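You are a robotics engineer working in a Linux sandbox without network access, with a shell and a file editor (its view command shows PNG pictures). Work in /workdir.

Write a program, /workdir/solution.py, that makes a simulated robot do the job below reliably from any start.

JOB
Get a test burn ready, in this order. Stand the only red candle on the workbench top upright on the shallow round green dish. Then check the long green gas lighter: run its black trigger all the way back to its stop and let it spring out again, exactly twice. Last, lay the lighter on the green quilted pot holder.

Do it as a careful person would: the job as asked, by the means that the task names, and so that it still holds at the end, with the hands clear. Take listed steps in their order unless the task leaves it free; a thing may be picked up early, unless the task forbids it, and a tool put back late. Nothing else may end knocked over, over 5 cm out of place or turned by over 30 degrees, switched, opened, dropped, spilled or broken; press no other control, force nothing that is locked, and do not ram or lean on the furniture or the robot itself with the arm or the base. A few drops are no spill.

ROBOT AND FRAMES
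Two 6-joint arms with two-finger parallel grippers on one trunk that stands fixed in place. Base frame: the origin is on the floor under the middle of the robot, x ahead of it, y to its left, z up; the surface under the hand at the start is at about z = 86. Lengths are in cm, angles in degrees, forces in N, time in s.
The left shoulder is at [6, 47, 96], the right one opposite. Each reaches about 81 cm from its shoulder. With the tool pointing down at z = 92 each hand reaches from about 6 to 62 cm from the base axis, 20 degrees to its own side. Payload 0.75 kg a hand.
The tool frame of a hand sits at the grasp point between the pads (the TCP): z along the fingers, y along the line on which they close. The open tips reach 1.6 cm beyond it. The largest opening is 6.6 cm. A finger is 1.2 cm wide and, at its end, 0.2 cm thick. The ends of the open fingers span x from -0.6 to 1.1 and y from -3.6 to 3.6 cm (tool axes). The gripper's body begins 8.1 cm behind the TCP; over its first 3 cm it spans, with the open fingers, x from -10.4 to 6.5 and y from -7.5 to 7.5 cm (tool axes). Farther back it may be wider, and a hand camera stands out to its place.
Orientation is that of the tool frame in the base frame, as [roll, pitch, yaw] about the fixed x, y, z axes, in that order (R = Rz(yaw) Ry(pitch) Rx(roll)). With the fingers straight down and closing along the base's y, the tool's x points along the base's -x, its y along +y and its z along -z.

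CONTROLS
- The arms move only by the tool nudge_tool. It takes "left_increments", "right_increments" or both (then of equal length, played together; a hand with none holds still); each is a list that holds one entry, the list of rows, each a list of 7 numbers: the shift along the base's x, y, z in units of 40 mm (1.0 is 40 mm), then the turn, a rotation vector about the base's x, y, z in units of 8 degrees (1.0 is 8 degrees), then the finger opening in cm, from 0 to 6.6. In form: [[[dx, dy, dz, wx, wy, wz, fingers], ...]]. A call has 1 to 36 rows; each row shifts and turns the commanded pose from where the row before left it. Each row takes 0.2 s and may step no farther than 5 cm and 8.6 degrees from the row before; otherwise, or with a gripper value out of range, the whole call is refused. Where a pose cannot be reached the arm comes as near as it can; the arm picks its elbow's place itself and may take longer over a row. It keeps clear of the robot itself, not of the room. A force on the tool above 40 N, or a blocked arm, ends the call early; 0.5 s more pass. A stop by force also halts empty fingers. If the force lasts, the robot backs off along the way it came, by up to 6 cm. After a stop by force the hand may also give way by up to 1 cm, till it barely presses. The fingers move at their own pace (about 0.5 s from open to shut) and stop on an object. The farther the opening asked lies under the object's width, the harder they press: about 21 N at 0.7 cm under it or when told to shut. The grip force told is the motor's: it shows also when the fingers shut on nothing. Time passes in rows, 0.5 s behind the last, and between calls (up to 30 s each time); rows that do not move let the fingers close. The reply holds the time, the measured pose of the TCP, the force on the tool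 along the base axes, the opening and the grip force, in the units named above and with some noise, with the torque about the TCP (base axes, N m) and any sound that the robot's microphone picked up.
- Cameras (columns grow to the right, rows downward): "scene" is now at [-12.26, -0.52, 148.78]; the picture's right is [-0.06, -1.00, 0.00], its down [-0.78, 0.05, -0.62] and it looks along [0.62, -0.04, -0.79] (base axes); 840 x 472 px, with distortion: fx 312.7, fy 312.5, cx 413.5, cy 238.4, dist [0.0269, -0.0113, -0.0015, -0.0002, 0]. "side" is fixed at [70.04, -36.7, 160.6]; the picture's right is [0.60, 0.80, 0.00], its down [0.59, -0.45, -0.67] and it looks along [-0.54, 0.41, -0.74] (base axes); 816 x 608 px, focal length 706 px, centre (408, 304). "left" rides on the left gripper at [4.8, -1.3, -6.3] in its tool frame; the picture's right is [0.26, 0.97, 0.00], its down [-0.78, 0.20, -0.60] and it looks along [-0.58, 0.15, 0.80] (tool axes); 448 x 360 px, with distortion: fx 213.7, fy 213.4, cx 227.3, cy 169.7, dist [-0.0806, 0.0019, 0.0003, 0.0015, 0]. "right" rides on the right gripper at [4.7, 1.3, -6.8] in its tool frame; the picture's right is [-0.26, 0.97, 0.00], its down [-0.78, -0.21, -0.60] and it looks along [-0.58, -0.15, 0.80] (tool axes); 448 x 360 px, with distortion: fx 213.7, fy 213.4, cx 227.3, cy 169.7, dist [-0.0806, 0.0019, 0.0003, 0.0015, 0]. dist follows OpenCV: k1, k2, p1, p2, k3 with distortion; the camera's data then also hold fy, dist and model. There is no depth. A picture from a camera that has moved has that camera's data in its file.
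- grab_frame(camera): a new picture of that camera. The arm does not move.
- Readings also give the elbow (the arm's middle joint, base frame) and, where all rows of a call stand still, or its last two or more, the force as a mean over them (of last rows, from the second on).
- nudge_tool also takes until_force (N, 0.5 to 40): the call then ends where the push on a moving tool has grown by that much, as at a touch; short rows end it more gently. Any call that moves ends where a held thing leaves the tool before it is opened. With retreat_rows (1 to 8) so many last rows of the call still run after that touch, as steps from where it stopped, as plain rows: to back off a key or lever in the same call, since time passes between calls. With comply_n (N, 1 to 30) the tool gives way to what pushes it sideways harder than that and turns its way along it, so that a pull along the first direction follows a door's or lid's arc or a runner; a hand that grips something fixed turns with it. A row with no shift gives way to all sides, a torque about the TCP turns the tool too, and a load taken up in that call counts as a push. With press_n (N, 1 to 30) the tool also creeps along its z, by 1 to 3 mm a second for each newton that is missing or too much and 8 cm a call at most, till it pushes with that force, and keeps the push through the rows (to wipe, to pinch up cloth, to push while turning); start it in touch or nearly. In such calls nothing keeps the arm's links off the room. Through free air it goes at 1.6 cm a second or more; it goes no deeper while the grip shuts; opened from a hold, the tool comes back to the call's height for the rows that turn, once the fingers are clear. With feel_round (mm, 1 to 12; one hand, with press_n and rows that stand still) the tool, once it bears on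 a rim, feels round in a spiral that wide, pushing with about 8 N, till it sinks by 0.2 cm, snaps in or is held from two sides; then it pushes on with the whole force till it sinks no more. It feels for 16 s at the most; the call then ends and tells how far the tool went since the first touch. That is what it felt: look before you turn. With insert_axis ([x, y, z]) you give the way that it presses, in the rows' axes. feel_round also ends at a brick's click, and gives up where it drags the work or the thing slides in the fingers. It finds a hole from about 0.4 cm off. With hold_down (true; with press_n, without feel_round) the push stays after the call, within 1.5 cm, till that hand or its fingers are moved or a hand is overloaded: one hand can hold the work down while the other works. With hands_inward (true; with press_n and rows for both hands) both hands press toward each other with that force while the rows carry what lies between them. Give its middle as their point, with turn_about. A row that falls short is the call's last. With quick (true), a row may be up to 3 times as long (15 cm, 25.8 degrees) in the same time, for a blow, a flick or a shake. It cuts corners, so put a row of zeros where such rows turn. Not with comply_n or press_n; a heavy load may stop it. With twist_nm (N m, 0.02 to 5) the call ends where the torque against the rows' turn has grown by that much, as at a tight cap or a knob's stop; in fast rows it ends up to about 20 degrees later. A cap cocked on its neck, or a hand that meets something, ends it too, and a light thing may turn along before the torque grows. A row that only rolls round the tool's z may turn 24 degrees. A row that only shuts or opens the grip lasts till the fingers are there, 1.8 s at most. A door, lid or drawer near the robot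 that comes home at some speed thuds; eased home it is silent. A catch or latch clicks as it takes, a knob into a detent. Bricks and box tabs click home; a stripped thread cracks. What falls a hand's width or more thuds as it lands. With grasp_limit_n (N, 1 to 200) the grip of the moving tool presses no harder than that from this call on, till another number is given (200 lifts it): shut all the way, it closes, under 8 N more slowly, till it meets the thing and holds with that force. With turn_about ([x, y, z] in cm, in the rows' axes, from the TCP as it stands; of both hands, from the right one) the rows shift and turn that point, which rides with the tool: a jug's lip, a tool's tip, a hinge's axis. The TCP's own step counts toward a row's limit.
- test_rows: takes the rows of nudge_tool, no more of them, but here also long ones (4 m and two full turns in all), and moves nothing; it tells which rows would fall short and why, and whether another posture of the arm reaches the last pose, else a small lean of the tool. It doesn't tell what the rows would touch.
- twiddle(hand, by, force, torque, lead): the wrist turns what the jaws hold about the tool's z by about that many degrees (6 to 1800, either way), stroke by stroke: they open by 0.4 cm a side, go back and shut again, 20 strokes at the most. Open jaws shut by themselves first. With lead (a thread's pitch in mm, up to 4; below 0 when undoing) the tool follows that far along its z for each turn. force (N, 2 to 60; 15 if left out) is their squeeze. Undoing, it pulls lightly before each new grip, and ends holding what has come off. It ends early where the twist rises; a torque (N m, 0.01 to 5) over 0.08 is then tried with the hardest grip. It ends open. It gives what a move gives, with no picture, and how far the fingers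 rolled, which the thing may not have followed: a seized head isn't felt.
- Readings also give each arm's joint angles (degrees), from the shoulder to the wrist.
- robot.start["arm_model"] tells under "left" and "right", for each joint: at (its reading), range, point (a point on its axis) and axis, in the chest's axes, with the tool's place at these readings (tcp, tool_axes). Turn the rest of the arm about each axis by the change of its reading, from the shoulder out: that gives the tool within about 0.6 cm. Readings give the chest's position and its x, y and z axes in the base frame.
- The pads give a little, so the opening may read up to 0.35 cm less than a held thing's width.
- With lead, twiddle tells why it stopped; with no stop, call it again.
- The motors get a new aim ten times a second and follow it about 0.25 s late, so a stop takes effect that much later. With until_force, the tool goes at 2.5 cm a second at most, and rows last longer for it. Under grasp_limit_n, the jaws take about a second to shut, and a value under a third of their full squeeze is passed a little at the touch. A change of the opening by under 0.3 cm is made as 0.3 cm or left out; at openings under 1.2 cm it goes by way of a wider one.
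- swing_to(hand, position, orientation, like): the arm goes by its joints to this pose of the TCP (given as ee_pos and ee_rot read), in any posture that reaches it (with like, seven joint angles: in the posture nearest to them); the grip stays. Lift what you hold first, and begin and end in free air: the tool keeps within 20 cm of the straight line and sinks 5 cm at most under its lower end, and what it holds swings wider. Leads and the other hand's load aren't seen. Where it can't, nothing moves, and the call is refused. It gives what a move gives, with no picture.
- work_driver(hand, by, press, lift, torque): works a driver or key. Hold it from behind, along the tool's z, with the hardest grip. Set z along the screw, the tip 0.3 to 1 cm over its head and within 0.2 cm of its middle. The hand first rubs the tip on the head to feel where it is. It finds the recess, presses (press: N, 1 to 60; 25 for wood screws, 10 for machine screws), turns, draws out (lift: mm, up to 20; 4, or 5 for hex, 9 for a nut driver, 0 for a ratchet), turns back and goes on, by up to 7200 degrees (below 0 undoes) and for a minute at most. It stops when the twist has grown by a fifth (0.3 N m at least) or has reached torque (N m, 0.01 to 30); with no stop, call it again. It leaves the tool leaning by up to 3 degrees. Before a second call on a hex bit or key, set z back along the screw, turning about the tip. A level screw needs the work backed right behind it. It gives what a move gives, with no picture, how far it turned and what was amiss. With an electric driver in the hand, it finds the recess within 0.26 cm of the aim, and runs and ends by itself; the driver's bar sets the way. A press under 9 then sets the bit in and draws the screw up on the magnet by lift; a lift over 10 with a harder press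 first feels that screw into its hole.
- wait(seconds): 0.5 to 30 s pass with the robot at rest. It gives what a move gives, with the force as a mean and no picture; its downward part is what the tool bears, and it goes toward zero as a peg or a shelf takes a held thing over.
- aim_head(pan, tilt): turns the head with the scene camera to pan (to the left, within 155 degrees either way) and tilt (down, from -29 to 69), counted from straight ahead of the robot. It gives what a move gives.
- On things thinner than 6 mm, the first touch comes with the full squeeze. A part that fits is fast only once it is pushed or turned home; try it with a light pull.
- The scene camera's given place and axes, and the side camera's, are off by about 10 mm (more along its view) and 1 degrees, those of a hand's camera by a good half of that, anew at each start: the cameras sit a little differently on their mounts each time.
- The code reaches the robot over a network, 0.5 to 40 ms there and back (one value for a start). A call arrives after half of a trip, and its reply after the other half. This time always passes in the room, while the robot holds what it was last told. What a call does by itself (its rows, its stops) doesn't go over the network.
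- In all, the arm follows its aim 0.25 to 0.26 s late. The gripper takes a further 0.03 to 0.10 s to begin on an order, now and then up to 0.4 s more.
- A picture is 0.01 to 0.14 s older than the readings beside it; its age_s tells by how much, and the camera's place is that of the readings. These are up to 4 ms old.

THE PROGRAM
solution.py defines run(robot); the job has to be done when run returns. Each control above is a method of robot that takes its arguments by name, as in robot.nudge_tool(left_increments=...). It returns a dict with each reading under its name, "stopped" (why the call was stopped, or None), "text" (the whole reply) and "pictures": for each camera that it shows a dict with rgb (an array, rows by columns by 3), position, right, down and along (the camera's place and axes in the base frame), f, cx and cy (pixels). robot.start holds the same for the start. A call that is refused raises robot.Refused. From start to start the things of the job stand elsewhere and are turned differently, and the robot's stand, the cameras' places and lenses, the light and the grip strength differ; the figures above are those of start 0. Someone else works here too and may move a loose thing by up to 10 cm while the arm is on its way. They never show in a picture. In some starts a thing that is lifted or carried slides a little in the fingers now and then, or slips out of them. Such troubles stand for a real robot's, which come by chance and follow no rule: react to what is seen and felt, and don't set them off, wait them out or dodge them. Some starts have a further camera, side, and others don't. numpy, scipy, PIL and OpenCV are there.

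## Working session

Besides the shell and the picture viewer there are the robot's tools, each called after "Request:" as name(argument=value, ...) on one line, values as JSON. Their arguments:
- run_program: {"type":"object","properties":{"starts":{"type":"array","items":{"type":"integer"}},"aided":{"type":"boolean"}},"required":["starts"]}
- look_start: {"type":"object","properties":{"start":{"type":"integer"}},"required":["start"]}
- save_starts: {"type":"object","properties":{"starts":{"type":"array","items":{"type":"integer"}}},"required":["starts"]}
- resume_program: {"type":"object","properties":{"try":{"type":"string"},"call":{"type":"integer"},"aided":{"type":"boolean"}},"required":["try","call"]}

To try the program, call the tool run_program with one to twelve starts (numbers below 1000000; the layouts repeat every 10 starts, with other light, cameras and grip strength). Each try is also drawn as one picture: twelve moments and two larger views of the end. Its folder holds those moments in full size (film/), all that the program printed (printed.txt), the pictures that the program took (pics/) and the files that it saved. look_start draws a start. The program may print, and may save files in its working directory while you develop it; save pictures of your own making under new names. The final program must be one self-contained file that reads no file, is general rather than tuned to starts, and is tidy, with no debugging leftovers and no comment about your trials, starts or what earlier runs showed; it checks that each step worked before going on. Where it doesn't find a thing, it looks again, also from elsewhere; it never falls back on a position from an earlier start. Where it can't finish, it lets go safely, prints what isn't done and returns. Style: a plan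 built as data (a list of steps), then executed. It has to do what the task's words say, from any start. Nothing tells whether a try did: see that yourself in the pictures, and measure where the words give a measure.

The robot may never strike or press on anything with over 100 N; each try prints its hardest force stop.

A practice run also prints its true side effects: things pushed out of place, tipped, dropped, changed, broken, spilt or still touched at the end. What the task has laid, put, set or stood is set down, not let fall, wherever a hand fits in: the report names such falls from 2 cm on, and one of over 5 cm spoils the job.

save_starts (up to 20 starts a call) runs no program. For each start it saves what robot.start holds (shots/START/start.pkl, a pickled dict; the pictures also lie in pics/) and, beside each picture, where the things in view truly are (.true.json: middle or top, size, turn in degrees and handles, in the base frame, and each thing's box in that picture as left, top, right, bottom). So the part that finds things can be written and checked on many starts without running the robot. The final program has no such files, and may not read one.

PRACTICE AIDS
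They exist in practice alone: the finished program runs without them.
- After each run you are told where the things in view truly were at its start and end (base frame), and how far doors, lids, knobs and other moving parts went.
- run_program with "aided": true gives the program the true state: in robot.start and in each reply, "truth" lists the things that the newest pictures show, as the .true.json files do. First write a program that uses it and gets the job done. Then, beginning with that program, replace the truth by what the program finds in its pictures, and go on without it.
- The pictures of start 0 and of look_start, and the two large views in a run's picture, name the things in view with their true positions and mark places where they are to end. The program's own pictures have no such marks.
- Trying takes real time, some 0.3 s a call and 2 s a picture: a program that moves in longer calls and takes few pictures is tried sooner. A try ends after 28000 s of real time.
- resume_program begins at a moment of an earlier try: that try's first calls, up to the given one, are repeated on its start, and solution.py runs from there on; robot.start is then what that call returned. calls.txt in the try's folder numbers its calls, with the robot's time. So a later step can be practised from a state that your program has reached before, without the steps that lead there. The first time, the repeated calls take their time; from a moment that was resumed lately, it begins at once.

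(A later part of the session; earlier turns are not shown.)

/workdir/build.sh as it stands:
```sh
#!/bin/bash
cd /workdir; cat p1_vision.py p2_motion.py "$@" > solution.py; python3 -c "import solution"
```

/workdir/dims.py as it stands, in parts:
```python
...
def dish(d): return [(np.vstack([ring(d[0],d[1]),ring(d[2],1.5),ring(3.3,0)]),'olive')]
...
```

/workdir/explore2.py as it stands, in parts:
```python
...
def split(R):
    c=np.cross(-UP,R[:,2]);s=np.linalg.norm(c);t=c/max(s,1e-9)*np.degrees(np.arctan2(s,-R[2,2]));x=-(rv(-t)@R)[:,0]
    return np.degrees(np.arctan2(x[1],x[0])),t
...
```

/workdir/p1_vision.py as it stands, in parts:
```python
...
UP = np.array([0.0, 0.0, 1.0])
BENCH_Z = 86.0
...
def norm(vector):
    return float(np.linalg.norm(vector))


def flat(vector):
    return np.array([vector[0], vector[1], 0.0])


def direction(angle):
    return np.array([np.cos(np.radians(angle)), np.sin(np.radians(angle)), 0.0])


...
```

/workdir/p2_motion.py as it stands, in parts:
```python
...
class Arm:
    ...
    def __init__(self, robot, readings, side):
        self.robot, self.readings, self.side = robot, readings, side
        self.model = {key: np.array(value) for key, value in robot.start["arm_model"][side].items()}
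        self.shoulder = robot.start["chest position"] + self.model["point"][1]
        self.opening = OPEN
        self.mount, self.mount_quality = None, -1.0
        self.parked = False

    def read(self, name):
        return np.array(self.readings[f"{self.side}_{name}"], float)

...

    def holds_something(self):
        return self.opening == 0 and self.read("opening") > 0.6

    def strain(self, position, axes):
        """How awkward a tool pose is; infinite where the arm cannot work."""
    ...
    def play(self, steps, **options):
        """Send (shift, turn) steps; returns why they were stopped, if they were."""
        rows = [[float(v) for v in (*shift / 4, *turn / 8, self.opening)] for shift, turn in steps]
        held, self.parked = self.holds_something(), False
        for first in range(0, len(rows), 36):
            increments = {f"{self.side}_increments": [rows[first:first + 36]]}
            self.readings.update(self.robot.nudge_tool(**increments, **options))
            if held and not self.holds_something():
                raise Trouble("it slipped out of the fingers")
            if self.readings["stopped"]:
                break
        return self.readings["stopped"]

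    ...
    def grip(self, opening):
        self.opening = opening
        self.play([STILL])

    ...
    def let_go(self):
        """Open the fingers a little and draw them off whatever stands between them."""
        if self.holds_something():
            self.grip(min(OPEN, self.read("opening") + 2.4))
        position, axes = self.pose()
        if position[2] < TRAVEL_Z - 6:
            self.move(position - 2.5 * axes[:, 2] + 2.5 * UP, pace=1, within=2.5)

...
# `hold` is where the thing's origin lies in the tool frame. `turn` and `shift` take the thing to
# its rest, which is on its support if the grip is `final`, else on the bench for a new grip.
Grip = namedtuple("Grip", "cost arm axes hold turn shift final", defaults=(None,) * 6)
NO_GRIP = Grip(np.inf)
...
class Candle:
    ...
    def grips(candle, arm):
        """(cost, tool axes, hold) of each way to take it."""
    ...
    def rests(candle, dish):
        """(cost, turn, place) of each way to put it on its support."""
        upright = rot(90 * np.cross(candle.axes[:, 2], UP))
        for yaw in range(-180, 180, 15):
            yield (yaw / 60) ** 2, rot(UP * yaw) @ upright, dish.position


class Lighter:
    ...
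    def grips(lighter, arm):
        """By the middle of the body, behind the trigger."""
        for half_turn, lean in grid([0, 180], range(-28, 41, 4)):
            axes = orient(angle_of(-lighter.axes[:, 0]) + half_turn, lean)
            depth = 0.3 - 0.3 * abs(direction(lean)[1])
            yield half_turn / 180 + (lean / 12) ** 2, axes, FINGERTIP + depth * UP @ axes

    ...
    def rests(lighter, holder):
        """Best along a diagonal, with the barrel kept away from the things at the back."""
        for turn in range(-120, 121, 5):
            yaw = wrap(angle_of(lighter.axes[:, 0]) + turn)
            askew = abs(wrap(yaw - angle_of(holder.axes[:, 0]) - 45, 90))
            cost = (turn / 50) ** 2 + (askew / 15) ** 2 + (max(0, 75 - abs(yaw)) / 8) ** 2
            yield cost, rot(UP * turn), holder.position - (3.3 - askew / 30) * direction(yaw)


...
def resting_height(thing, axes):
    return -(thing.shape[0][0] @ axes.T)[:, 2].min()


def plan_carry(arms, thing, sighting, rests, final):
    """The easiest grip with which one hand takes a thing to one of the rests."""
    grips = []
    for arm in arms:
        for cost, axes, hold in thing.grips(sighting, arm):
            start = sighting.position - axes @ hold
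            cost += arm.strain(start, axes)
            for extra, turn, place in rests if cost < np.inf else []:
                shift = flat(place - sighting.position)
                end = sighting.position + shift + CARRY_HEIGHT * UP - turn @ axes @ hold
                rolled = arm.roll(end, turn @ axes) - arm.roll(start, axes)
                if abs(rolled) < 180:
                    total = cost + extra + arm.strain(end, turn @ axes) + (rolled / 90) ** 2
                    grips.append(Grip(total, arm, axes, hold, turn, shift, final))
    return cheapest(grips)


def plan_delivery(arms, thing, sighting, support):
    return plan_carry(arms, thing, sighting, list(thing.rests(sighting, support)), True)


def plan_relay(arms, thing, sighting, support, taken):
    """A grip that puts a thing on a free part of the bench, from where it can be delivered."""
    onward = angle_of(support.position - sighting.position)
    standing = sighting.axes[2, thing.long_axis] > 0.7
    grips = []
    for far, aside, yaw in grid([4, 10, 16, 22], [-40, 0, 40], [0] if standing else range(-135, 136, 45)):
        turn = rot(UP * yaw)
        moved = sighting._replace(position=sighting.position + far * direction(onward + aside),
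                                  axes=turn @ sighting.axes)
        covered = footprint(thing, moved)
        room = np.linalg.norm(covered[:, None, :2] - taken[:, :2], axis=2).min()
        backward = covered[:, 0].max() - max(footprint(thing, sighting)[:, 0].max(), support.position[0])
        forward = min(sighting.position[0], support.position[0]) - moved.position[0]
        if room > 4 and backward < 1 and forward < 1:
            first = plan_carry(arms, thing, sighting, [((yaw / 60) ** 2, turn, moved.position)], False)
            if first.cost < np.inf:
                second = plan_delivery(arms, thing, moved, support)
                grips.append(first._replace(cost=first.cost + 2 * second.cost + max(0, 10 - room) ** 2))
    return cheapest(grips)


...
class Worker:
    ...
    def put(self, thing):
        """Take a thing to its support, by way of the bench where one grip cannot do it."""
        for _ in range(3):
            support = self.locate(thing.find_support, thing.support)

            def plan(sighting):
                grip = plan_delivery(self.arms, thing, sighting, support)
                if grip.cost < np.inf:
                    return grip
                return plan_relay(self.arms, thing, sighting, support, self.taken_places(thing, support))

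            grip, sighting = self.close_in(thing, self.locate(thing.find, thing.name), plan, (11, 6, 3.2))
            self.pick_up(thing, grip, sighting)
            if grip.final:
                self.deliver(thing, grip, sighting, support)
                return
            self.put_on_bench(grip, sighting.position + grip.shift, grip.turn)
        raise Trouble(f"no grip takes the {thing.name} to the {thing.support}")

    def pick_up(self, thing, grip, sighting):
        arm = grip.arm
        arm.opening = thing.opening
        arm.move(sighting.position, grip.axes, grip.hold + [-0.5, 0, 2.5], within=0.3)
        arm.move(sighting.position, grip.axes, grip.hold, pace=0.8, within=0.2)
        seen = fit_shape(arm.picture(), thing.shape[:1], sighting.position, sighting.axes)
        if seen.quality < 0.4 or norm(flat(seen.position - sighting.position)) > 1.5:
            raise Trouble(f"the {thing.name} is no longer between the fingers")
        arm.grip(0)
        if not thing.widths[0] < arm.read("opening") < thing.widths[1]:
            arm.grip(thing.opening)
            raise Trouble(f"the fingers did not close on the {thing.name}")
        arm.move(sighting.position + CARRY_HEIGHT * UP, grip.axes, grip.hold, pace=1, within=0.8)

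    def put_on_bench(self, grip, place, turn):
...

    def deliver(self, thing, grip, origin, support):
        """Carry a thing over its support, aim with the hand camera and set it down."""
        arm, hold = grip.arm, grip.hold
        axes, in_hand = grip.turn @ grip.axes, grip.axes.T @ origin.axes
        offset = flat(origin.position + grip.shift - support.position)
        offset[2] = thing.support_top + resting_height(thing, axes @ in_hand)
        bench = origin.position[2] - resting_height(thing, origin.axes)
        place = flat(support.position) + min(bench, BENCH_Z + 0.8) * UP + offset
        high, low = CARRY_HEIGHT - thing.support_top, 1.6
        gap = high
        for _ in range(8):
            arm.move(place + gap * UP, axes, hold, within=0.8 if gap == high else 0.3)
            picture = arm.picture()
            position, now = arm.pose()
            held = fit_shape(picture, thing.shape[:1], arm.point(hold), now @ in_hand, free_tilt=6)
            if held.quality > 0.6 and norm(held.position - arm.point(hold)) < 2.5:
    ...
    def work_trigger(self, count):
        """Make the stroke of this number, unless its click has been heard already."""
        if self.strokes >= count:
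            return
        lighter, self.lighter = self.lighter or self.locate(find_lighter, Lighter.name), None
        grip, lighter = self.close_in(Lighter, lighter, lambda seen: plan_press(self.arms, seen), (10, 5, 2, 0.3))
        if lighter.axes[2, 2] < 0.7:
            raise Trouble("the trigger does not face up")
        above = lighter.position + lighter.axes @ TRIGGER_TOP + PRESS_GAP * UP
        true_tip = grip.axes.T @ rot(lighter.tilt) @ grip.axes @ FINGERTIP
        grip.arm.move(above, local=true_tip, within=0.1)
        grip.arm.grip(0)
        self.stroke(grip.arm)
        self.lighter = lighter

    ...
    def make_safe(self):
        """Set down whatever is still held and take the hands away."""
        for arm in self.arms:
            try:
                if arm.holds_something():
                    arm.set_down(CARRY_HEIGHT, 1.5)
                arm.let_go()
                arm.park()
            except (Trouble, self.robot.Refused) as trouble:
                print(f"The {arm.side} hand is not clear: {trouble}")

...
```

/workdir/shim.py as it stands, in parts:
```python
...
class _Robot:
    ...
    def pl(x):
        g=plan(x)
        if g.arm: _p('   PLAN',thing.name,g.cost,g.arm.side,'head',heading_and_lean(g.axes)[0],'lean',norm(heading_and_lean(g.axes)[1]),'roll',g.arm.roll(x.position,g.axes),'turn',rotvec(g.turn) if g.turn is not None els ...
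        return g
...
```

```bash
cd /workdir && sed 's/, /,/g' runs/007_start7/out.txt | cut -c1-150 | sed -n '14,112p'
```

```text
   FIND red candle q 0.94 [48.46,-2.86,88.31] x [1.0,-0.05,0.0] z [0.0,0.0,1.0] tilt [-0.4,-0.33] err [0.16,-0.26,-0.29]
11 close_in r 4  [45.05,-6.44,94.38] [-179.9,35.9,-133.7] [-10.3,-11.5,-0.2] 6.59 | [48.3,-2.6,89.2] 32.0 0 -0.0 
12 PIC 5 close_in right
   FIND red candle q 0.92 [48.46,-2.9,88.43] x [1.0,-0.02,0.0] z [0.0,0.0,1.0] tilt [-0.51,-0.21] err [0.16,-0.3,-0.17]
13 close_in r 2  [46.57,-4.8,92.55] [180.0,35.9,-133.7] [-12.4,-11.6,0.6] 6.59 | [48.3,-2.6,89.2] 32.0 0 -0.0 
14 PIC 6 close_in right
   FIND red candle q 0.84 [48.54,-2.81,88.43] x [0.99,0.12,0.0] z [0.0,0.0,1.0] tilt [-0.79,-0.43] err [0.24,-0.21,-0.17]
15 pick_up r 1  [47.01,-4.31,92.1] [179.9,36.0,-133.8] [-12.3,-11.5,0.3] 6.59 | [48.3,-2.6,89.2] 32.0 0 -0.0 
16 pick_up r 4  [48.33,-2.92,90.48] [179.9,36.2,-133.7] [-13.1,-12.8,0.6] 6.59 | [48.3,-2.6,89.2] 32.0 0 -0.0 
17 PIC 7 pick_up right
   FIT q 0.7 [-0.0,0.01,0.15] [-0.58,-0.57]
18 pick_up/grip r 1  [48.44,-2.88,90.46] [-180.0,36.4,-133.5] [-10.2,-10.8,0.3] 3.6 | [48.3,-2.6,89.2] 32.0 1 -0.0 
19 pick_up r 4  [48.28,-3.16,91.35] [179.9,33.6,-134.0] [1.3,-0.5,-9.4] 3.6 | [48.1,-2.9,90.1] 31.0 3 -0.0 
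20 pick_up r 3  [48.59,-2.86,94.23] [-180.0,35.9,-133.9] [-0.1,1.4,-10.1] 3.6 | [48.5,-2.5,93.0] 31.0 1 -0.0 
21 deliver r 14  [34.94,-17.54,96.46] [179.9,37.4,-133.8] [8.7,11.6,-1.3] 3.58 | [34.9,-17.2,95.3] 32.0 1 -0.0 
22 deliver r 2  [34.67,-17.81,95.65] [179.8,38.0,-133.7] [-0.6,1.8,7.0] 3.58 | [34.6,-17.5,94.4] 32.0 2 -0.0 
23 deliver r 1  [34.65,-17.91,94.09] [179.8,38.1,-133.7] [0.5,0.0,5.8] 3.58 | [34.6,-17.5,92.9] 32.0 2 -0.0 
24 PIC 8 deliver right
   FIT q 0.95 [-0.02,-0.04,0.12] [0.66,-0.7]
   FIND candle dish q 0.71 [34.56,-17.73,86.03] x [1.0,-0.05,0.0] z [0.0,0.0,1.0] tilt [0.73,-0.58] err [-0.14,-0.33,0.03]
25 deliver r 2  [33.57,-18.93,92.43] [180.0,35.5,-133.7] [1.1,3.2,4.7] 3.58 | [33.5,-18.6,91.2] 32.0 1 -0.0 
26 PIC 9 deliver right
   FIT q 0.97 [0.05,0.0,-0.01] [0.24,-1.18]
   FIND candle dish q 0.87 [34.75,-17.63,86.01] x [1.0,-0.08,0.0] z [0.0,0.0,1.0] tilt [1.38,-1.74] err [0.05,-0.23,0.01]
27 deliver/set_down r 1  [33.57,-18.92,92.38] [180.0,35.8,-133.7] [-0.1,0.6,6.4] 3.6 | [33.5,-18.6,91.1] 32.0 1 -0.0 
28 deliver/set_down r 1  [33.6,-18.9,92.2] [180.0,35.9,-133.7] [0.0,1.0,6.2] 3.6 | [33.5,-18.6,91.0] 32.0 1 -0.0 
29 deliver/set_down r 1  [33.52,-18.95,91.85] [180.0,35.9,-133.7] [1.2,0.5,7.3] 3.6 | [33.5,-18.6,90.6] 32.0 1 -0.0 
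30 deliver/set_down r 1  [33.54,-18.94,91.56] [-180.0,35.8,-133.7] [1.4,1.0,7.1] 3.6 | [33.5,-18.6,90.3] 32.0 1 -0.0 
31 deliver/set_down r 1  [33.62,-18.86,91.25] [179.9,35.9,-133.7] [0.6,2.7,7.1] 3.6 | [33.5,-18.5,90.0] 32.0 1 -0.0 
32 deliver/set_down r 1  [33.58,-18.88,90.89] [179.9,35.9,-133.6] [-0.5,1.5,6.1] 3.6 | [33.5,-18.6,89.7] 32.0 1 -0.0 
33 deliver/set_down r 1  [33.66,-18.83,90.9] [179.9,36.3,-133.7] [0.3,-0.5,10.9] 3.6 | [33.6,-18.5,89.7] 32.0 0 -0.0 
34 deliver/set_down r 1  [33.73,-18.79,90.89] [179.9,36.9,-133.7] [-0.7,-2.7,13.8] 3.62 | [33.7,-18.4,89.7] 32.0 0 -0.0 
35 deliver/set_down r 1  [33.77,-18.77,90.88] [179.8,37.3,-133.8] [-0.4,-1.0,16.6] 3.62 | [33.7,-18.4,89.7] 32.0 1 -0.0 
36 deliver/set_down r 1  [33.7,-18.88,90.89] [179.9,36.6,-133.9] [1.3,2.0,-0.3] 3.62 | [33.6,-18.5,89.7] 32.0 1 -0.0 
37 deliver/let_go/grip r 1  [33.54,-19.13,90.69] [-179.7,35.7,-133.9] [1.2,-1.4,2.3] 6.02 | [33.6,-18.4,89.7] 32.0 3 -0.0 
38 deliver/let_go r 5  [32.29,-20.4,93.92] [-179.9,33.8,-134.0] [0.8,1.2,-10.5] 6.02 | [33.6,-18.4,89.7] 32.0 3 -0.0 
39 is_in_place r 5  [29.31,-23.55,99.62] [-179.7,35.0,-134.0] [10.2,7.7,0.3] 6.59 | [33.6,-18.4,89.7] 32.0 3 -0.0 
40 PIC 10 is_in_place right
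   FIND red candle q 0.91 [33.61,-18.55,88.87] x [1.0,-0.01,0.0] z [0.0,0.0,1.0] tilt [0.75,-0.04] err [0.01,-0.15,-0.23]
   FIND candle dish q 0.97 [35.13,-17.86,86.09] x [1.0,0.03,0.0] z [0.0,0.0,1.0] tilt [-0.12,-2.69] err [0.43,-0.46,0.09]
STEP work the trigger the first time
41 locate/park/park r 11  [29.58,-59.53,106.44] [179.2,0.8,-179.6] [-8.9,6.0,-6.8] 6.59 | [32.2,3.7,87.0] 18.0 0 -0.0 
42 PIC 11 locate scene
   FIND long gas lighter q 1.0 [34.56,-0.41,87.0] x [-0.31,0.95,0.0] z [0.0,0.0,1.0] tilt [0.0,0.0] err [0.8,0.7,-0.0]
   PLAN lighter 1.0 left head -71.83 lean 12.0 roll -12.83 turn  None None
43 close_in l 20  [32.13,7.2,100.1] [177.1,11.7,108.3] [-9.0,14.5,-5.3] 6.59 | [32.2,3.7,87.0] 18.0 0 -0.0 
44 close_in l 1  [31.83,6.18,100.49] [177.0,11.8,107.4] [-9.4,15.1,-6.1] 6.59 | [32.2,3.7,87.0] 18.0 0 -0.0 
45 PIC 12 close_in left
   FIND long gas lighter q 0.98 [33.72,-1.22,86.96] x [-0.34,0.94,0.0] z [0.0,0.0,1.0] tilt [0.08,-0.44] err [-0.04,-0.11,-0.04]
46 close_in l 4  [31.57,3.56,96.19] [176.9,12.0,109.1] [2.4,-2.2,6.4] 6.59 | [32.2,3.7,87.0] 18.0 0 -0.0 
47 PIC 13 close_in left
   FIND long gas lighter q 1.0 [33.78,-1.05,86.92] x [-0.33,0.94,0.0] z [0.0,0.0,1.0] tilt [0.53,-0.43] err [0.02,0.06,-0.08]
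48 close_in l 3  [32.05,2.71,92.78] [177.0,11.3,109.2] [-1.4,0.4,4.0] 6.59 | [32.2,3.7,87.0] 18.0 0 -0.0 
49 PIC 14 close_in left
   FIND long gas lighter q 0.99 [33.88,-1.02,86.85] x [-0.33,0.94,0.0] z [0.0,0.0,1.0] tilt [1.06,-0.34] err [0.12,0.09,-0.15]
50 close_in l 2  [32.63,2.26,91.18] [177.0,11.7,109.2] [-1.5,0.8,4.0] 6.59 | [32.2,3.7,87.0] 18.0 0 -0.0 
51 PIC 15 close_in left
   FIND long gas lighter q 1.0 [33.91,-1.11,86.95] x [-0.33,0.94,0.0] z [0.0,0.0,1.0] tilt [0.99,-0.55] err [0.14,-0.0,-0.05]
52 aim l 1  [32.68,2.27,90.72] [177.1,11.4,109.3] [-8.8,14.5,0.0] 6.59 | [32.2,3.7,87.0] 18.0 0 -0.0 
53 aim l 1  [32.78,2.02,91.03] [177.1,11.6,109.2] [-9.4,16.0,-2.7] 6.59 | [32.2,3.7,87.0] 18.0 0 -0.0 
54 grip l 1  [32.79,1.95,91.11] [177.1,11.7,109.2] [-4.1,9.5,0.3] 0.0 | [32.2,3.7,87.0] 18.0 0 -0.0 
55 make_safe/let_go l 5  [32.53,2.41,94.0] [177.4,9.8,109.4] [-0.6,1.6,-9.0] 0.0 | [32.2,3.7,87.0] 18.0 0 -0.0 
56 make_safe/park l 5  [31.49,3.95,101.17] [177.4,9.9,109.4] [0.0,1.0,-9.3] 0.0 | [32.2,3.7,87.0] 18.0 0 -0.0 
57 make_safe/park l 18  [29.98,65.73,108.17] [179.8,2.5,179.8] [-8.1,-8.1,-9.7] 6.59 | [32.2,3.7,87.0] 18.0 0 -0.0 
58 PIC 16 locate scene
   FIND long gas lighter q 1.0 [34.56,-0.42,87.0] x [-0.31,0.95,0.0] z [0.0,0.0,1.0] tilt [0.0,0.0] err [0.8,0.69,-0.0]
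   PLAN lighter 1.0 left head -72.0 lean 12.0 roll -13.0 turn  None None
59 close_in l 20  [31.61,7.06,100.55] [177.1,11.2,108.2] [-8.3,14.8,-6.9] 6.59 | [32.2,3.7,87.0] 18.0 0 -0.0 
60 close_in l 1  [31.85,6.33,100.46] [177.0,11.4,107.4] [-8.4,15.4,-6.8] 6.59 | [32.2,3.7,87.0] 18.0 0 -0.0 
61 PIC 17 close_in left
   FIND long gas lighter q 0.99 [33.73,-1.12,86.93] x [-0.33,0.94,0.0] z [0.0,0.0,1.0] tilt [0.32,-0.54] err [-0.03,-0.02,-0.07]
62 close_in l 4  [31.75,3.57,96.04] [177.1,12.2,108.9] [3.5,-3.3,6.1] 6.59 | [32.2,3.7,87.0] 18.0 0 -0.0 
63 PIC 18 close_in left
   FIND long gas lighter q 0.98 [33.81,-1.05,86.94] x [-0.33,0.94,0.0] z [0.0,0.0,1.0] tilt [0.46,-0.59] err [0.05,0.05,-0.06]
64 close_in l 3  [32.24,2.84,92.91] [177.0,11.7,109.4] [3.2,-3.1,6.3] 6.59 | [32.2,3.7,87.0] 18.0 0 -0.0 
65 PIC 19 close_in left
   FIND long gas lighter q 1.0 [33.89,-1.05,86.88] x [-0.33,0.94,0.0] z [0.0,0.0,1.0] tilt [0.92,-0.64] err [0.13,0.06,-0.12]
66 close_in l 2  [32.48,2.45,90.81] [177.1,10.9,109.3] [-9.0,15.8,-0.4] 6.59 | [32.2,3.7,87.0] 18.0 0 -0.0 
67 close_in l 1  [32.63,2.03,91.31] [177.1,11.6,109.1] [-9.1,15.5,-2.5] 6.59 | [32.2,3.7,87.0] 18.0 0 -0.0 
68 PIC 20 close_in left
   FIND long gas lighter q 1.0 [33.9,-1.07,86.92] x [-0.33,0.94,0.0] z [0.0,0.0,1.0] tilt [1.16,-0.55] err [0.13,0.04,-0.08]
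69 aim l 1  [32.69,1.97,91.35] [177.1,11.8,109.1] [-2.0,2.3,4.1] 6.59 | [32.2,3.7,87.0] 18.0 0 -0.0 
70 aim l 1  [32.67,1.98,91.11] [177.1,12.0,109.1] [2.6,-4.6,6.2] 6.59 | [32.2,3.7,87.0] 18.0 0 -0.0 
71 aim l 1  [32.62,2.05,90.92] [177.1,11.9,109.1] [2.3,-4.3,6.2] 6.59 | [32.2,3.7,87.0] 18.0 0 -0.0 
72 aim l 1  [32.73,2.13,90.91] [177.0,11.9,109.1] [1.5,-3.1,3.6] 6.59 | [32.2,3.7,87.0] 18.0 0 -0.0 
73 aim l 1  [32.72,2.14,90.91] [177.0,11.9,109.1] [-4.7,9.9,-1.5] 6.59 | [32.2,3.7,87.0] 18.0 0 -0.0 
74 aim l 1  [32.68,2.19,90.88] [177.1,11.7,109.1] [-8.1,13.2,-1.9] 6.59 | [32.2,3.7,87.0] 18.0 0 -0.0 
75 aim l 1  [32.74,2.08,91.23] [177.1,11.7,109.1] [-8.0,15.5,-2.3] 6.59 | [32.2,3.7,87.0] 18.0 0 -0.0 
76 aim l 1  [32.62,2.03,91.05] [177.1,11.5,109.1] [-8.1,15.0,-1.4] 6.59 | [32.2,3.7,87.0] 18.0 0 -0.0 
77 grip l 1  [32.58,2.01,91.06] [177.2,11.5,109.1] [-6.7,12.8,-0.7] 0.0 | [32.2,3.7,87.0] 18.0 0 -0.0 
78 make_safe/let_go l 5  [32.37,2.41,94.05] [177.5,9.6,109.3] [-0.8,1.5,-8.7] 0.0 | [32.2,3.7,87.0] 18.0 0 -0.0 
79 make_safe/park l 5  [31.47,4.01,101.2] [177.5,9.7,109.4] [-0.2,1.9,-8.1] 0.0 | [32.2,3.7,87.0] 18.0 0 -0.0 
80 make_safe/park l 18  [29.85,65.58,108.04] [179.8,2.6,179.5] [-8.1,-6.8,-9.7] 6.59 | [32.2,3.7,87.0] 18.0 0 -0.0 
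81 PIC 21 locate scene
   FIND long gas lighter q 1.0 [34.57,-0.44,87.0] x [-0.31,0.95,0.0] z [0.0,0.0,1.0] tilt [0.0,0.0] err [0.81,0.67,-0.0]
   PLAN lighter 1.01 left head -71.93 lean 12.0 roll -12.92 turn  None None
82 close_in l 20  [31.84,7.1,100.2] [177.1,11.1,108.7] [-9.2,13.9,-6.4] 6.59 | [32.2,3.7,87.0] 18.0 0 -0.0 
83 close_in l 1  [31.83,6.36,100.5] [177.0,11.8,107.4] [-9.3,14.3,-6.3] 6.59 | [32.2,3.7,87.0] 18.0 0 -0.0 
84 PIC 22 close_in left
```

```bash
cd /workdir && python3 - <<'E'
s=open('p2_motion.py').read()
def rep(a,b,n=1):
    global s
    assert s.count(a)>=1,a
    s=s.replace(a,b)
rep('''    def holds_something(self):
        return self.opening == 0 and self.read("opening") > 0.6

''','')
rep("        self.parked = False\n\n    def read","        self.parked, self.holding = False, False\n\n    def read")
rep("held, self.parked = self.holds_something(), False","self.parked = False")
rep('''            if held and not self.holds_something():
''','''            if self.holding and (self.read("opening") < 1 or "left the tool" in self.readings["text"]):
                self.holding = False
''')
rep('''        if self.holds_something():
            self.grip''','''        if self.holding:
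            self.holding = False
            self.grip''')
rep("if arm.holds_something():","if arm.holding:")
rep('''close on the {thing.name}")
''','''close on the {thing.name}")
        arm.holding = True
''')
rep('''# its rest, which is on its support if the grip is `final`, else on the bench for a new grip.
Grip = namedtuple("Grip", "cost arm axes hold turn shift final"''','''# its rest: `offset` from the middle of its support or, with none, on the bench for a new grip.
Grip = namedtuple("Grip", "cost arm axes hold turn shift offset"''')
rep("(cost, turn, place) of each","(cost, turn, offset) of each")
rep("@ upright, dish.position","@ upright, np.zeros(3)")
rep("holder.position - (3.3 - askew / 30) * direction(yaw)","(askew / 30 - 3.3) * direction(yaw)")
rep('''def plan_carry(arms, thing, sighting, rests, final):
    """The easiest grip with which one hand takes a thing to one of the rests."""''','''def plan_carry(arms, thing, sighting, place, rests):
    """The easiest grip with which one hand takes a thing to one of the rests round a place."""''')
rep("for extra, turn, place in rests","for extra, turn, offset in rests")
rep("flat(place - sighting.position)","flat(place + offset - sighting.position)")
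rep("turn, shift, final))","turn, shift, offset))")
rep("list(thing.rests(sighting, support)), True)","support.position, list(thing.rests(sighting, support)))")
rep("[((yaw / 60) ** 2, turn, moved.position)], False)","moved.position, [((yaw / 60) ** 2, turn, np.zeros(3))])")
rep('''                grips.append(first._replace(cost=first.cost + 2 * second.cost + max(0, 10 - room) ** 2))''','''                cost = first.cost + 2 * second.cost + max(0, 10 - room) ** 2
                grips.append(first._replace(cost=cost, offset=None))''')
rep("if grip.final:","if grip.offset is not None:")
rep('''        offset = flat(origin.position + grip.shift - support.position)
        offset[2] = thing.support_top + resting_height(thing, axes @ in_hand)
''','''        offset = grip.offset + (thing.support_top + resting_height(thing, axes @ in_hand)) * UP
''')
rep("place = flat(support.position) + min(bench, BENCH_Z + 0.8) * UP + offset","place = flat(origin.position + grip.shift) + (min(bench, BENCH_Z + 0.8) + offset[2]) * UP")
rep("def deliver(self, thing, grip, origin, support):","def deliver(self, thing, grip, origin):")
rep("self.deliver(thing, grip, sighting, support)","self.deliver(thing, grip, sighting)")
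rep("within=0.1)","within=0.18)")
open('p2_motion.py','w').write(s)
E
./build.sh shim.py
```

```text
(no output)
```

Request:
run_program(starts=[7], aided=true)

```text
start 7: the program crashed; ended at 9 s after 7 calls; force stops 0; side effects: none; picture: runs/008_start7/film.png
truly, at the start (base frame, cm): red candle middle [48.3, -2.6, 89.2], turned 32.0 degrees; candle dish middle [34.7, -17.4, 86.8], turned -122.0 degrees; lighter trigger middle [32.7, 2.1, 88.4], slid to -0.0 (shut 0.0, open 0.5); long gas lighter middle [32.2, 3.7, 87.0], turned 18.0 degrees; pot holder middle [44.2, 42.4, 86.6], turned -3.0 degrees; kitchen scale tare button middle [54.1, -23.0, 87.9], slid to -0.0 (shut 0.0, open 0.2); wicked tealight cup middle [56.5, 10.5, 87.3], turned -90.0 degrees; wicked tealight cup middle [56.9, 4.7, 87.3], turned -90.0 degrees; nail middle [57.7, 25.2, 90.2], turned -90.0 degrees; second mould cavity middle [57.7, 25.2, 87.1], slid to -0.0 (shut 0.0, open 0.0); nail middle [57.7, 30.8, 90.2], turned -90.0 degrees; packing drawer middle [48.2, 9.9, 73.1], slid to 0.0 (shut 0.0, open 38.0); first mould cavity middle [57.7, 30.8, 87.1], slid to -0.0 (shut 0.0, open 0.0); silicone candle mould middle [60.5, 28.0, 89.4], turned -90.0 degrees; wicked tealight cup middle [62.7, 10.5, 87.3], turned -90.0 degrees; kitchen scale middle [63.0, -18.0, 86.9], turned -93.0 degrees
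truly, at the end (base frame, cm): red candle middle [48.3, -2.6, 89.2], turned 32.0 degrees; candle dish middle [34.7, -17.4, 86.8], turned -122.0 degrees; lighter trigger middle [32.7, 2.1, 88.4], slid to -0.0 (shut 0.0, open 0.5); long gas lighter middle [32.2, 3.7, 87.0], turned 18.0 degrees; pot holder middle [44.2, 42.4, 86.6], turned -3.0 degrees; enamel saucepan middle [65.6, 74.5, 90.4], turned 52.0 degrees; tool drawer middle [48.2, 69.7, 73.1], slid to 0.0 (shut 0.0, open 38.0)
truly, parts that move: lighter trigger slides from 0 (shut) to 5 (open) mm: -0 at the start, -0 to -0 on the way, -0 at the end; kitchen scale tare button slides from 0 (shut) to 2 (open) mm: -0 at the start, -0 to -0 on the way, -0 at the end; second mould cavity slides from 0 (shut) to 0 (open) mm: -0 at the start, -0 to -0 on the way, -0 at the end; packing drawer slides from 0 (shut) to 380 (open) mm: 0 at the start, 0 to 0 on the way, 0 at the end; first mould cavity slides from 0 (shut) to 0 (open) mm: -0 at the start, -0 to -0 on the way, -0 at the end; tool drawer slides from 0 (shut) to 380 (open) mm: 0 at the start, 0 to 0 on the way, 0 at the end
Traceback (most recent call last):
  File "solution.py", line 1090, in run
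    _run(r)
    ~~~~^^^
  File "solution.py", line 1022, in run
    if not carry_out(worker, step):
           ~~~~~~~~~^^^^^^^^^^^^^^
  File "solution.py", line 1084, in carry_out
    _S['step']=0 if st.subject is Candle else 1;_S['w']=w;_p('STEP',st.words);return _co(w,st)
                                                                                     ~~~^^^^^^
  File "solution.py", line 1009, in carry_out
    step.action(worker, step.subject)
    ~~~~~~~~~~~^^^^^^^^^^^^^^^^^^^^^^
  File "solution.py", line 842, in put
    grip, sighting = self.close_in(thing, self.locate(thing.find, thing.name), plan, (11, 6, 3.2))
                     ~~~~~~~~~~~~~^^^^^^^^^^^^^^^^^^^^^^^^^^^^^^^^^^^^^^^^^^^^^^^^^^^^^^^^^^^^^^^^
  File "solution.py", line 1080, in _close_in
    return _ci(self,thing,s,pl,so)
  File "solution.py", line 804, in close_in
    grip = plan(sighting)
  File "solution.py", line 1078, in pl
    if g.arm: _p('   PLAN',thing.name,g.cost,g.arm.side,'head',heading_and_lean(g.axes)[0],'lean',norm(heading_and_lean(g.axes)[1]),'roll',g.arm.roll(x.position,g.axes),'turn',rotvec(g.turn) if g.turn is not None else '',g.shift,g.final)
                                                                                                                                                                                                                                     ^^^^^^^
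AttributeError: 'Grip' object has no attribute 'final'
```

```bash
cd /workdir && sed 's/, /,/g' runs/008_start7/out.txt | cut -c1-150 | sed -n '/STEP work/,$p' | grep -vE "PIC|close_in|FIND long" | head -80
```

```text
(no output)
```

```bash
cd /workdir && sed -i 's/g.final/g.offset/' shim.py && ./build.sh shim.py && wc -l p1_vision.py p2_motion.py
```

```text
  431 p1_vision.py
  597 p2_motion.py
 1028 total
```

Request:
run_program(starts=[7], aided=true)

```text
start 7: the program ran to its end; ended at 140 s after 124 calls; force stops 0; side effects: none; picture: runs/009_start7/film.png
truly, at the start (base frame, cm): red candle middle [48.3, -2.6, 89.2], turned 32.0 degrees; candle dish middle [34.7, -17.4, 86.8], turned -122.0 degrees; lighter trigger middle [32.7, 2.1, 88.4], slid to -0.0 (shut 0.0, open 0.5); long gas lighter middle [32.2, 3.7, 87.0], turned 18.0 degrees; pot holder middle [44.2, 42.4, 86.6], turned -3.0 degrees; kitchen scale tare button middle [54.1, -23.0, 87.9], slid to -0.0 (shut 0.0, open 0.2); wicked tealight cup middle [56.5, 10.5, 87.3], turned -90.0 degrees; wicked tealight cup middle [56.9, 4.7, 87.3], turned -90.0 degrees; nail middle [57.7, 25.2, 90.2], turned -90.0 degrees; second mould cavity middle [57.7, 25.2, 87.1], slid to -0.0 (shut 0.0, open 0.0); nail middle [57.7, 30.8, 90.2], turned -90.0 degrees; packing drawer middle [48.2, 9.9, 73.1], slid to 0.0 (shut 0.0, open 38.0); first mould cavity middle [57.7, 30.8, 87.1], slid to -0.0 (shut 0.0, open 0.0); silicone candle mould middle [60.5, 28.0, 89.4], turned -90.0 degrees; wicked tealight cup middle [62.7, 10.5, 87.3], turned -90.0 degrees; kitchen scale middle [63.0, -18.0, 86.9], turned -93.0 degrees
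truly, at the end (base frame, cm): red candle middle [34.2, -17.5, 89.7], turned 32.0 degrees; candle dish middle [34.7, -17.4, 86.8], turned -122.0 degrees; lighter trigger middle [44.4, 41.1, 89.5], slid to -0.0 (shut 0.0, open 0.5); long gas lighter middle [43.2, 42.4, 88.1], turned 44.0 degrees; pot holder middle [44.2, 42.4, 86.6], turned -3.0 degrees; enamel saucepan middle [65.6, 74.5, 90.4], turned 52.0 degrees; tool drawer middle [48.2, 69.7, 73.1], slid to 0.0 (shut 0.0, open 38.0)
truly, parts that move: lighter trigger slides from 0 (shut) to 5 (open) mm: -0 at the start, -0 to 5 on the way, -0 at the end; kitchen scale tare button slides from 0 (shut) to 2 (open) mm: -0 at the start, -0 to -0 on the way, -0 at the end; second mould cavity slides from 0 (shut) to 0 (open) mm: -0 at the start, -0 to -0 on the way, -0 at the end; packing drawer slides from 0 (shut) to 380 (open) mm: 0 at the start, 0 to 0 on the way, 0 at the end; first mould cavity slides from 0 (shut) to 0 (open) mm: -0 at the start, -0 to -0 on the way, -0 at the end; tool drawer slides from 0 (shut) to 380 (open) mm: 0 at the start, 0 to 0 on the way, 0 at the end
Done.
```

```bash
cd /workdir && sed 's/, /,/g' runs/009_start7/out.txt | cut -c1-150 | sed -n '/STEP work/,$p' | grep -vE "PIC|close_in|FIND long|aim|park" | head -64
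```

```text
STEP work the trigger the first time
   PLAN lighter 1.01 left head -72.07 lean 12.0 roll -13.08 turn  None None
55 grip l 1  [32.7,2.07,91.16] [177.0,11.4,109.1] [-6.3,9.3,0.2] 0.0 | [32.2,3.7,87.0] 18.0 0 -0.0 
56 stroke l 7 4 [32.69,1.99,90.62] [177.2,11.5,109.1] [-6.2,9.4,4.3] 0.0 | [32.2,3.7,87.0] 18.0 0 0.13 
57 stroke l 7 8 [32.68,1.98,90.5] [177.1,11.6,109.0] [0.3,-2.3,12.7] 0.0 | [32.2,3.7,87.0] 18.0 0 0.22 
58 stroke l 7 12 [32.66,2.08,90.39] [177.2,11.5,109.1] [5.2,-9.8,18.9] 0.0 | [32.2,3.7,87.0] 18.0 0 0.31  heard: click
59 stroke l 7 15 [32.65,2.12,90.32] [177.1,11.4,109.1] [4.0,-8.7,21.3] 0.0 | [32.2,3.8,87.0] 18.0 0 0.4 
60 stroke l 7 18 [32.65,2.16,90.21] [177.2,11.4,109.1] [3.7,-8.1,24.8] 0.0 | [32.2,3.8,87.0] 18.0 0 0.5 
61 stroke l 7 21 [32.65,2.17,90.19] [177.3,11.4,109.2] [1.5,-4.9,28.9] 0.0 | [32.2,3.8,87.0] 18.0 0 0.5 
62 stroke l 7  [32.78,2.16,91.15] [177.3,10.8,109.2] [-6.9,10.3,-4.7] 0.0 | [32.3,3.6,87.0] 18.0 0 -0.0 
63 stroke l 3  [32.94,2.05,92.19] [177.0,10.3,109.1] [-0.8,3.3,-7.9] 0.0 | [32.3,3.6,87.0] 18.0 0 -0.0 
STEP work the trigger the second time
   PLAN lighter 1.02 left head -70.51 lean 12.0 roll -10.61 turn  None None
74 grip l 1  [32.82,1.94,91.16] [177.6,11.9,109.4] [-1.7,4.7,2.4] 0.0 | [32.3,3.6,87.0] 18.0 0 -0.0 
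75 stroke l 7 4 [32.87,1.81,90.67] [177.6,12.1,109.4] [3.3,-5.0,12.1] 0.0 | [32.4,3.6,87.0] 18.0 0 0.06 
76 stroke l 7 8 [32.85,1.85,90.6] [177.4,12.0,109.3] [5.1,-8.4,14.6] 0.0 | [32.4,3.6,87.0] 18.0 0 0.15 
77 stroke l 7 12 [32.77,1.99,90.37] [177.4,12.0,109.2] [7.8,-13.3,18.1] 0.0 | [32.3,3.7,87.0] 18.0 0 0.35  heard: click
78 stroke l 7 15 [32.66,2.08,90.29] [177.5,11.7,109.2] [4.8,-9.1,22.1] 0.0 | [32.2,3.9,87.0] 18.0 0 0.42 
79 stroke l 7 18 [32.68,2.08,90.2] [177.6,11.5,109.2] [-2.6,2.6,26.2] 0.0 | [32.2,3.9,87.0] 18.0 0 0.5 
80 stroke l 7 21 [32.69,2.07,90.19] [177.7,11.3,109.1] [-4.6,6.8,28.3] 0.0 | [32.2,3.9,87.0] 18.0 0 0.5 
81 stroke l 7  [32.92,1.68,91.34] [177.8,11.6,109.1] [-8.5,13.0,-3.7] 0.0 | [32.5,3.3,87.0] 18.0 0 -0.0 
82 stroke l 3  [32.87,2.06,91.58] [177.8,10.2,109.4] [-0.7,1.7,-8.3] 0.0 | [32.5,3.3,87.0] 18.0 0 -0.0 
83 stroke l 2  [32.94,1.93,93.23] [177.5,11.7,109.3] [-0.1,1.4,-8.6] 0.0 | [32.5,3.3,87.0] 18.0 0 -0.0 
STEP lay the lighter on the pot holder
   FIND pot holder q 0.82 [45.27,41.68,86.0] x [1.0,-0.06,0.0] z [0.0,0.0,1.0] tilt [0.0,0.0] err [1.07,-0.72,0.0]
   PLAN lighter 3.14 left head -72.26 lean 20.0 roll -15.29 turn [0.0,0.0,25.0] [12.6,40.03,0.0] [2.22,-2.4,-0.0]
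95 pick_up l 1  [33.62,-0.01,90.45] [-179.9,19.8,109.5] [-8.8,14.4,-0.6] 5.2 | [32.5,3.3,87.0] 18.0 0 -0.0 
96 pick_up l 3  [34.25,-1.09,88.51] [180.0,19.7,109.5] [-8.8,15.7,1.0] 5.2 | [32.5,3.3,87.0] 18.0 0 -0.0 
   FIT q 0.9 [0.08,-0.23,0.03] [-0.06,-0.89]
98 pick_up/grip l 1  [34.25,-1.2,88.54] [-179.8,20.0,109.7] [-6.5,11.5,1.9] 2.5 | [32.6,3.3,87.0] 18.0 0 -0.0 
99 pick_up l 4  [34.1,-1.12,89.95] [-179.7,18.4,109.2] [-0.2,2.6,-9.2] 2.5 | [32.5,3.4,88.5] 18.0 1 -0.0 
100 pick_up l 3  [34.2,-1.31,92.32] [-180.0,19.7,109.1] [2.5,-3.7,-6.6] 2.5 | [32.6,3.2,90.8] 18.0 0 -0.0 
101 deliver l 28  [46.33,38.17,94.3] [-179.5,22.1,134.5] [-9.9,-0.4,-5.7] 2.5 | [42.9,41.7,92.8] 43.0 2 -0.0 
102 deliver l 2  [46.76,38.77,93.14] [179.2,20.7,133.7] [-2.7,0.5,3.1] 2.5 | [43.4,42.4,91.7] 43.0 1 -0.0 
103 deliver l 1  [46.82,38.81,92.36] [179.1,20.7,133.9] [3.2,-0.7,5.8] 2.5 | [43.5,42.4,91.0] 43.0 1 -0.0 
   FIT q 0.96 [-0.06,0.05,0.12] [-0.33,-0.66]
   FIND pot holder q 0.8 [44.49,41.15,86.33] x [1.0,-0.02,0.0] z [0.0,0.0,1.0] tilt [1.57,-0.57] err [0.29,-1.25,0.33]
105 deliver l 1  [46.55,38.93,91.28] [179.7,20.0,134.4] [3.2,-0.9,6.0] 2.5 | [43.1,42.5,90.0] 43.0 0 -0.0 
   FIT q 0.99 [0.0,-0.01,-0.02] [-0.43,-0.28]
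   FIND pot holder q 0.71 [44.53,41.25,86.32] x [1.0,-0.03,0.0] z [0.0,0.0,1.0] tilt [1.89,-0.83] err [0.33,-1.15,0.32]
107 deliver/set_down l 1  [46.45,38.96,90.91] [179.8,19.9,134.5] [2.1,-0.6,6.5] 2.5 | [43.0,42.5,89.6] 43.0 0 -0.0 
108 deliver/set_down l 1  [46.53,38.99,90.62] [179.8,19.9,134.5] [3.2,-1.1,6.5] 2.5 | [43.1,42.6,89.3] 43.0 0 -0.0 
109 deliver/set_down l 1  [46.59,39.01,90.38] [179.8,20.0,134.6] [3.3,-0.5,6.5] 2.5 | [43.1,42.6,89.1] 43.0 0 -0.0 
110 deliver/set_down l 1  [46.6,39.02,90.1] [179.7,20.0,134.7] [2.8,-1.0,6.5] 2.5 | [43.2,42.6,88.8] 43.0 0 -0.0 
111 deliver/set_down l 1  [46.53,39.01,89.83] [179.8,20.0,134.7] [2.9,1.0,5.5] 2.5 | [43.1,42.6,88.5] 43.0 0 -0.0 
112 deliver/set_down l 1  [46.57,38.97,89.47] [179.8,20.0,134.8] [3.3,1.4,6.4] 2.5 | [43.1,42.5,88.1] 43.0 0 -0.0 
113 deliver/set_down l 1  [46.61,38.96,89.36] [179.7,20.2,134.8] [4.3,1.4,12.5] 2.5 | [43.1,42.5,88.1] 44.0 1 -0.0 
114 deliver/set_down l 1  [46.64,38.93,89.3] [179.5,20.5,134.9] [4.2,3.7,17.1] 2.5 | [43.1,42.4,88.1] 44.0 2 -0.0 
115 deliver/set_down l 1  [46.65,38.93,89.3] [179.5,20.5,134.9] [0.0,2.2,12.4] 2.5 | [43.2,42.4,88.1] 44.0 2 -0.0 
116 deliver/let_go/grip l 1  [46.65,38.9,89.31] [179.6,20.6,134.9] [-2.0,-1.6,-1.4] 4.9 | [43.2,42.4,88.1] 44.0 2 -0.0 
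117 deliver/let_go l 5  [45.42,39.31,92.4] [-178.8,18.8,134.6] [-0.1,-1.2,-9.5] 4.9 | [43.2,42.4,88.1] 44.0 2 -0.0 
118 is_in_place l 5  [43.08,42.15,98.6] [-178.7,19.1,135.2] [-1.2,-1.3,-8.8] 6.59 | [43.2,42.4,88.1] 44.0 2 -0.0 
   FIND pot holder q 0.93 [44.38,41.3,86.51] x [1.0,-0.03,0.0] z [0.0,0.0,1.0] tilt [1.68,-0.35] err [0.18,-1.1,0.51]
STEP leave both in place with the hands clear
   FIND red candle q 0.99 [35.83,-17.01,88.6] x [1.0,0.01,0.0] z [0.0,0.0,1.0] tilt [0.0,0.0] err [1.63,0.49,-0.5]
   FIND candle dish q 0.95 [35.91,-16.67,86.0] x [1.0,-0.0,0.0] z [0.0,0.0,1.0] tilt [0.0,0.0] err [1.21,0.73,0.0]
   FIND pot holder q 0.69 [44.18,41.57,86.0] x [1.0,-0.04,0.0] z [0.0,0.0,1.0] tilt [0.0,0.0] err [-0.02,-0.83,0.0]
   FIND red candle q 0.91 [35.8,-17.0,88.6] x [1.0,0.02,0.0] z [0.0,0.0,1.0] tilt [0.0,0.0] err [1.6,0.5,-0.5]
   FIND candle dish q 0.99 [35.91,-16.67,86.0] x [1.0,-0.01,0.0] z [0.0,0.0,1.0] tilt [0.0,0.0] err [1.21,0.73,0.0]
   FIND pot holder q 0.72 [44.17,41.5,86.0] x [1.0,-0.02,0.0] z [0.0,0.0,1.0] tilt [0.0,0.0] err [-0.03,-0.9,0.0]
MOUNT [1.0,1.0]
```

```bash
cd /workdir && cat > rep.py <<'E'
import sys,glob,re,numpy as np
def nums(s): return [float(x) for x in re.findall(r'-?\d+\.?\d*',s)]
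for d in sorted(sum((glob.glob(f'runs/{r}_start*') for r in sys.argv[1:]),[]),key=lambda x:(x[:8],int(x.split('start')[1]))):
    L=open(d+'/out.txt').read().split('\n');st=[];cur=[];q={};carry=[0,0];rel=[];step=0;mx=0;other=[];pl=[];prev=None
    for l in L:
        w=l.split()
        if not w: continue
        if w[0]=='STEP': step=int('candle' not in l)
        if w[0]=='PLAN': pl.append(re.search('left|right',l)[0][0]+'%d/%d'%(float(w[w.index('lean')+1]),float(w[w.index('roll')+1])))
        if w[0]=='FIND': k=w[2][:4];q.setdefault(k,[]).append(0 if 'NONE' in l else float(w[w.index('q')+1]))
        if '|' not in l: continue
        a,b=l.split('|');A=nums(a);B=nums(b.split('STOP')[0]);F=np.linalg.norm(A[-4:-1]);press=w[1]=='stroke' and w[4][0]!='['
        if press: cur.append((A[2],F,B,'click' in l,'STOP' in l,A[-8]))
        else:
            mx=max(mx,F)
            if cur: st.append(cur);cur=[]
            if 'STOP' in l or 'heard' in l: other.append(w[0]+' '+w[1]+' '+('force' if 'force' in l else 'slip' if 'STOP' in l else '')+(l[l.index('heard'):] if 'heard' in l else ''))
        if B and w[1]=='deliver': carry[step]=max(carry[step],B[2]-(87 if step else 89.2))
        if B and w[1].endswith('let_go/grip'): rel.append(round(prev[2]-B[2],1))
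        prev=B
    s=''
    for c in st:
        ck=[x[0] for x in c if x[3]];full=[x[0] for x in c if x[2] and x[2][-1]>=.49]
        s+=' [c%s f%s e%d F%d%s'%(int(ck[0]) if ck else '-',int(full[0]) if full else '-',c[-1][0],max(x[1] for x in c),' STOP' if c[-1][4] else '')
        s+=(' d%.1f t%d]'%(np.linalg.norm(np.subtract(c[-1][2][:2],c[0][2][:2])),max(x[2][4] for x in c))) if c[0][2] else ' dz%.2f]'%(c[0][5]-min(x[5] for x in c))
    print(d[5:],' '.join(pl),s,'q',{k:(min(x for x in v+[1] if x),v.count(0)) if 0 in v else min(v) for k,v in q.items()},'carry',np.round(carry,1),'rel',rel,'Fmax %d'%mx,other,L[-2][6:])
E
```

```text
(no output)
```

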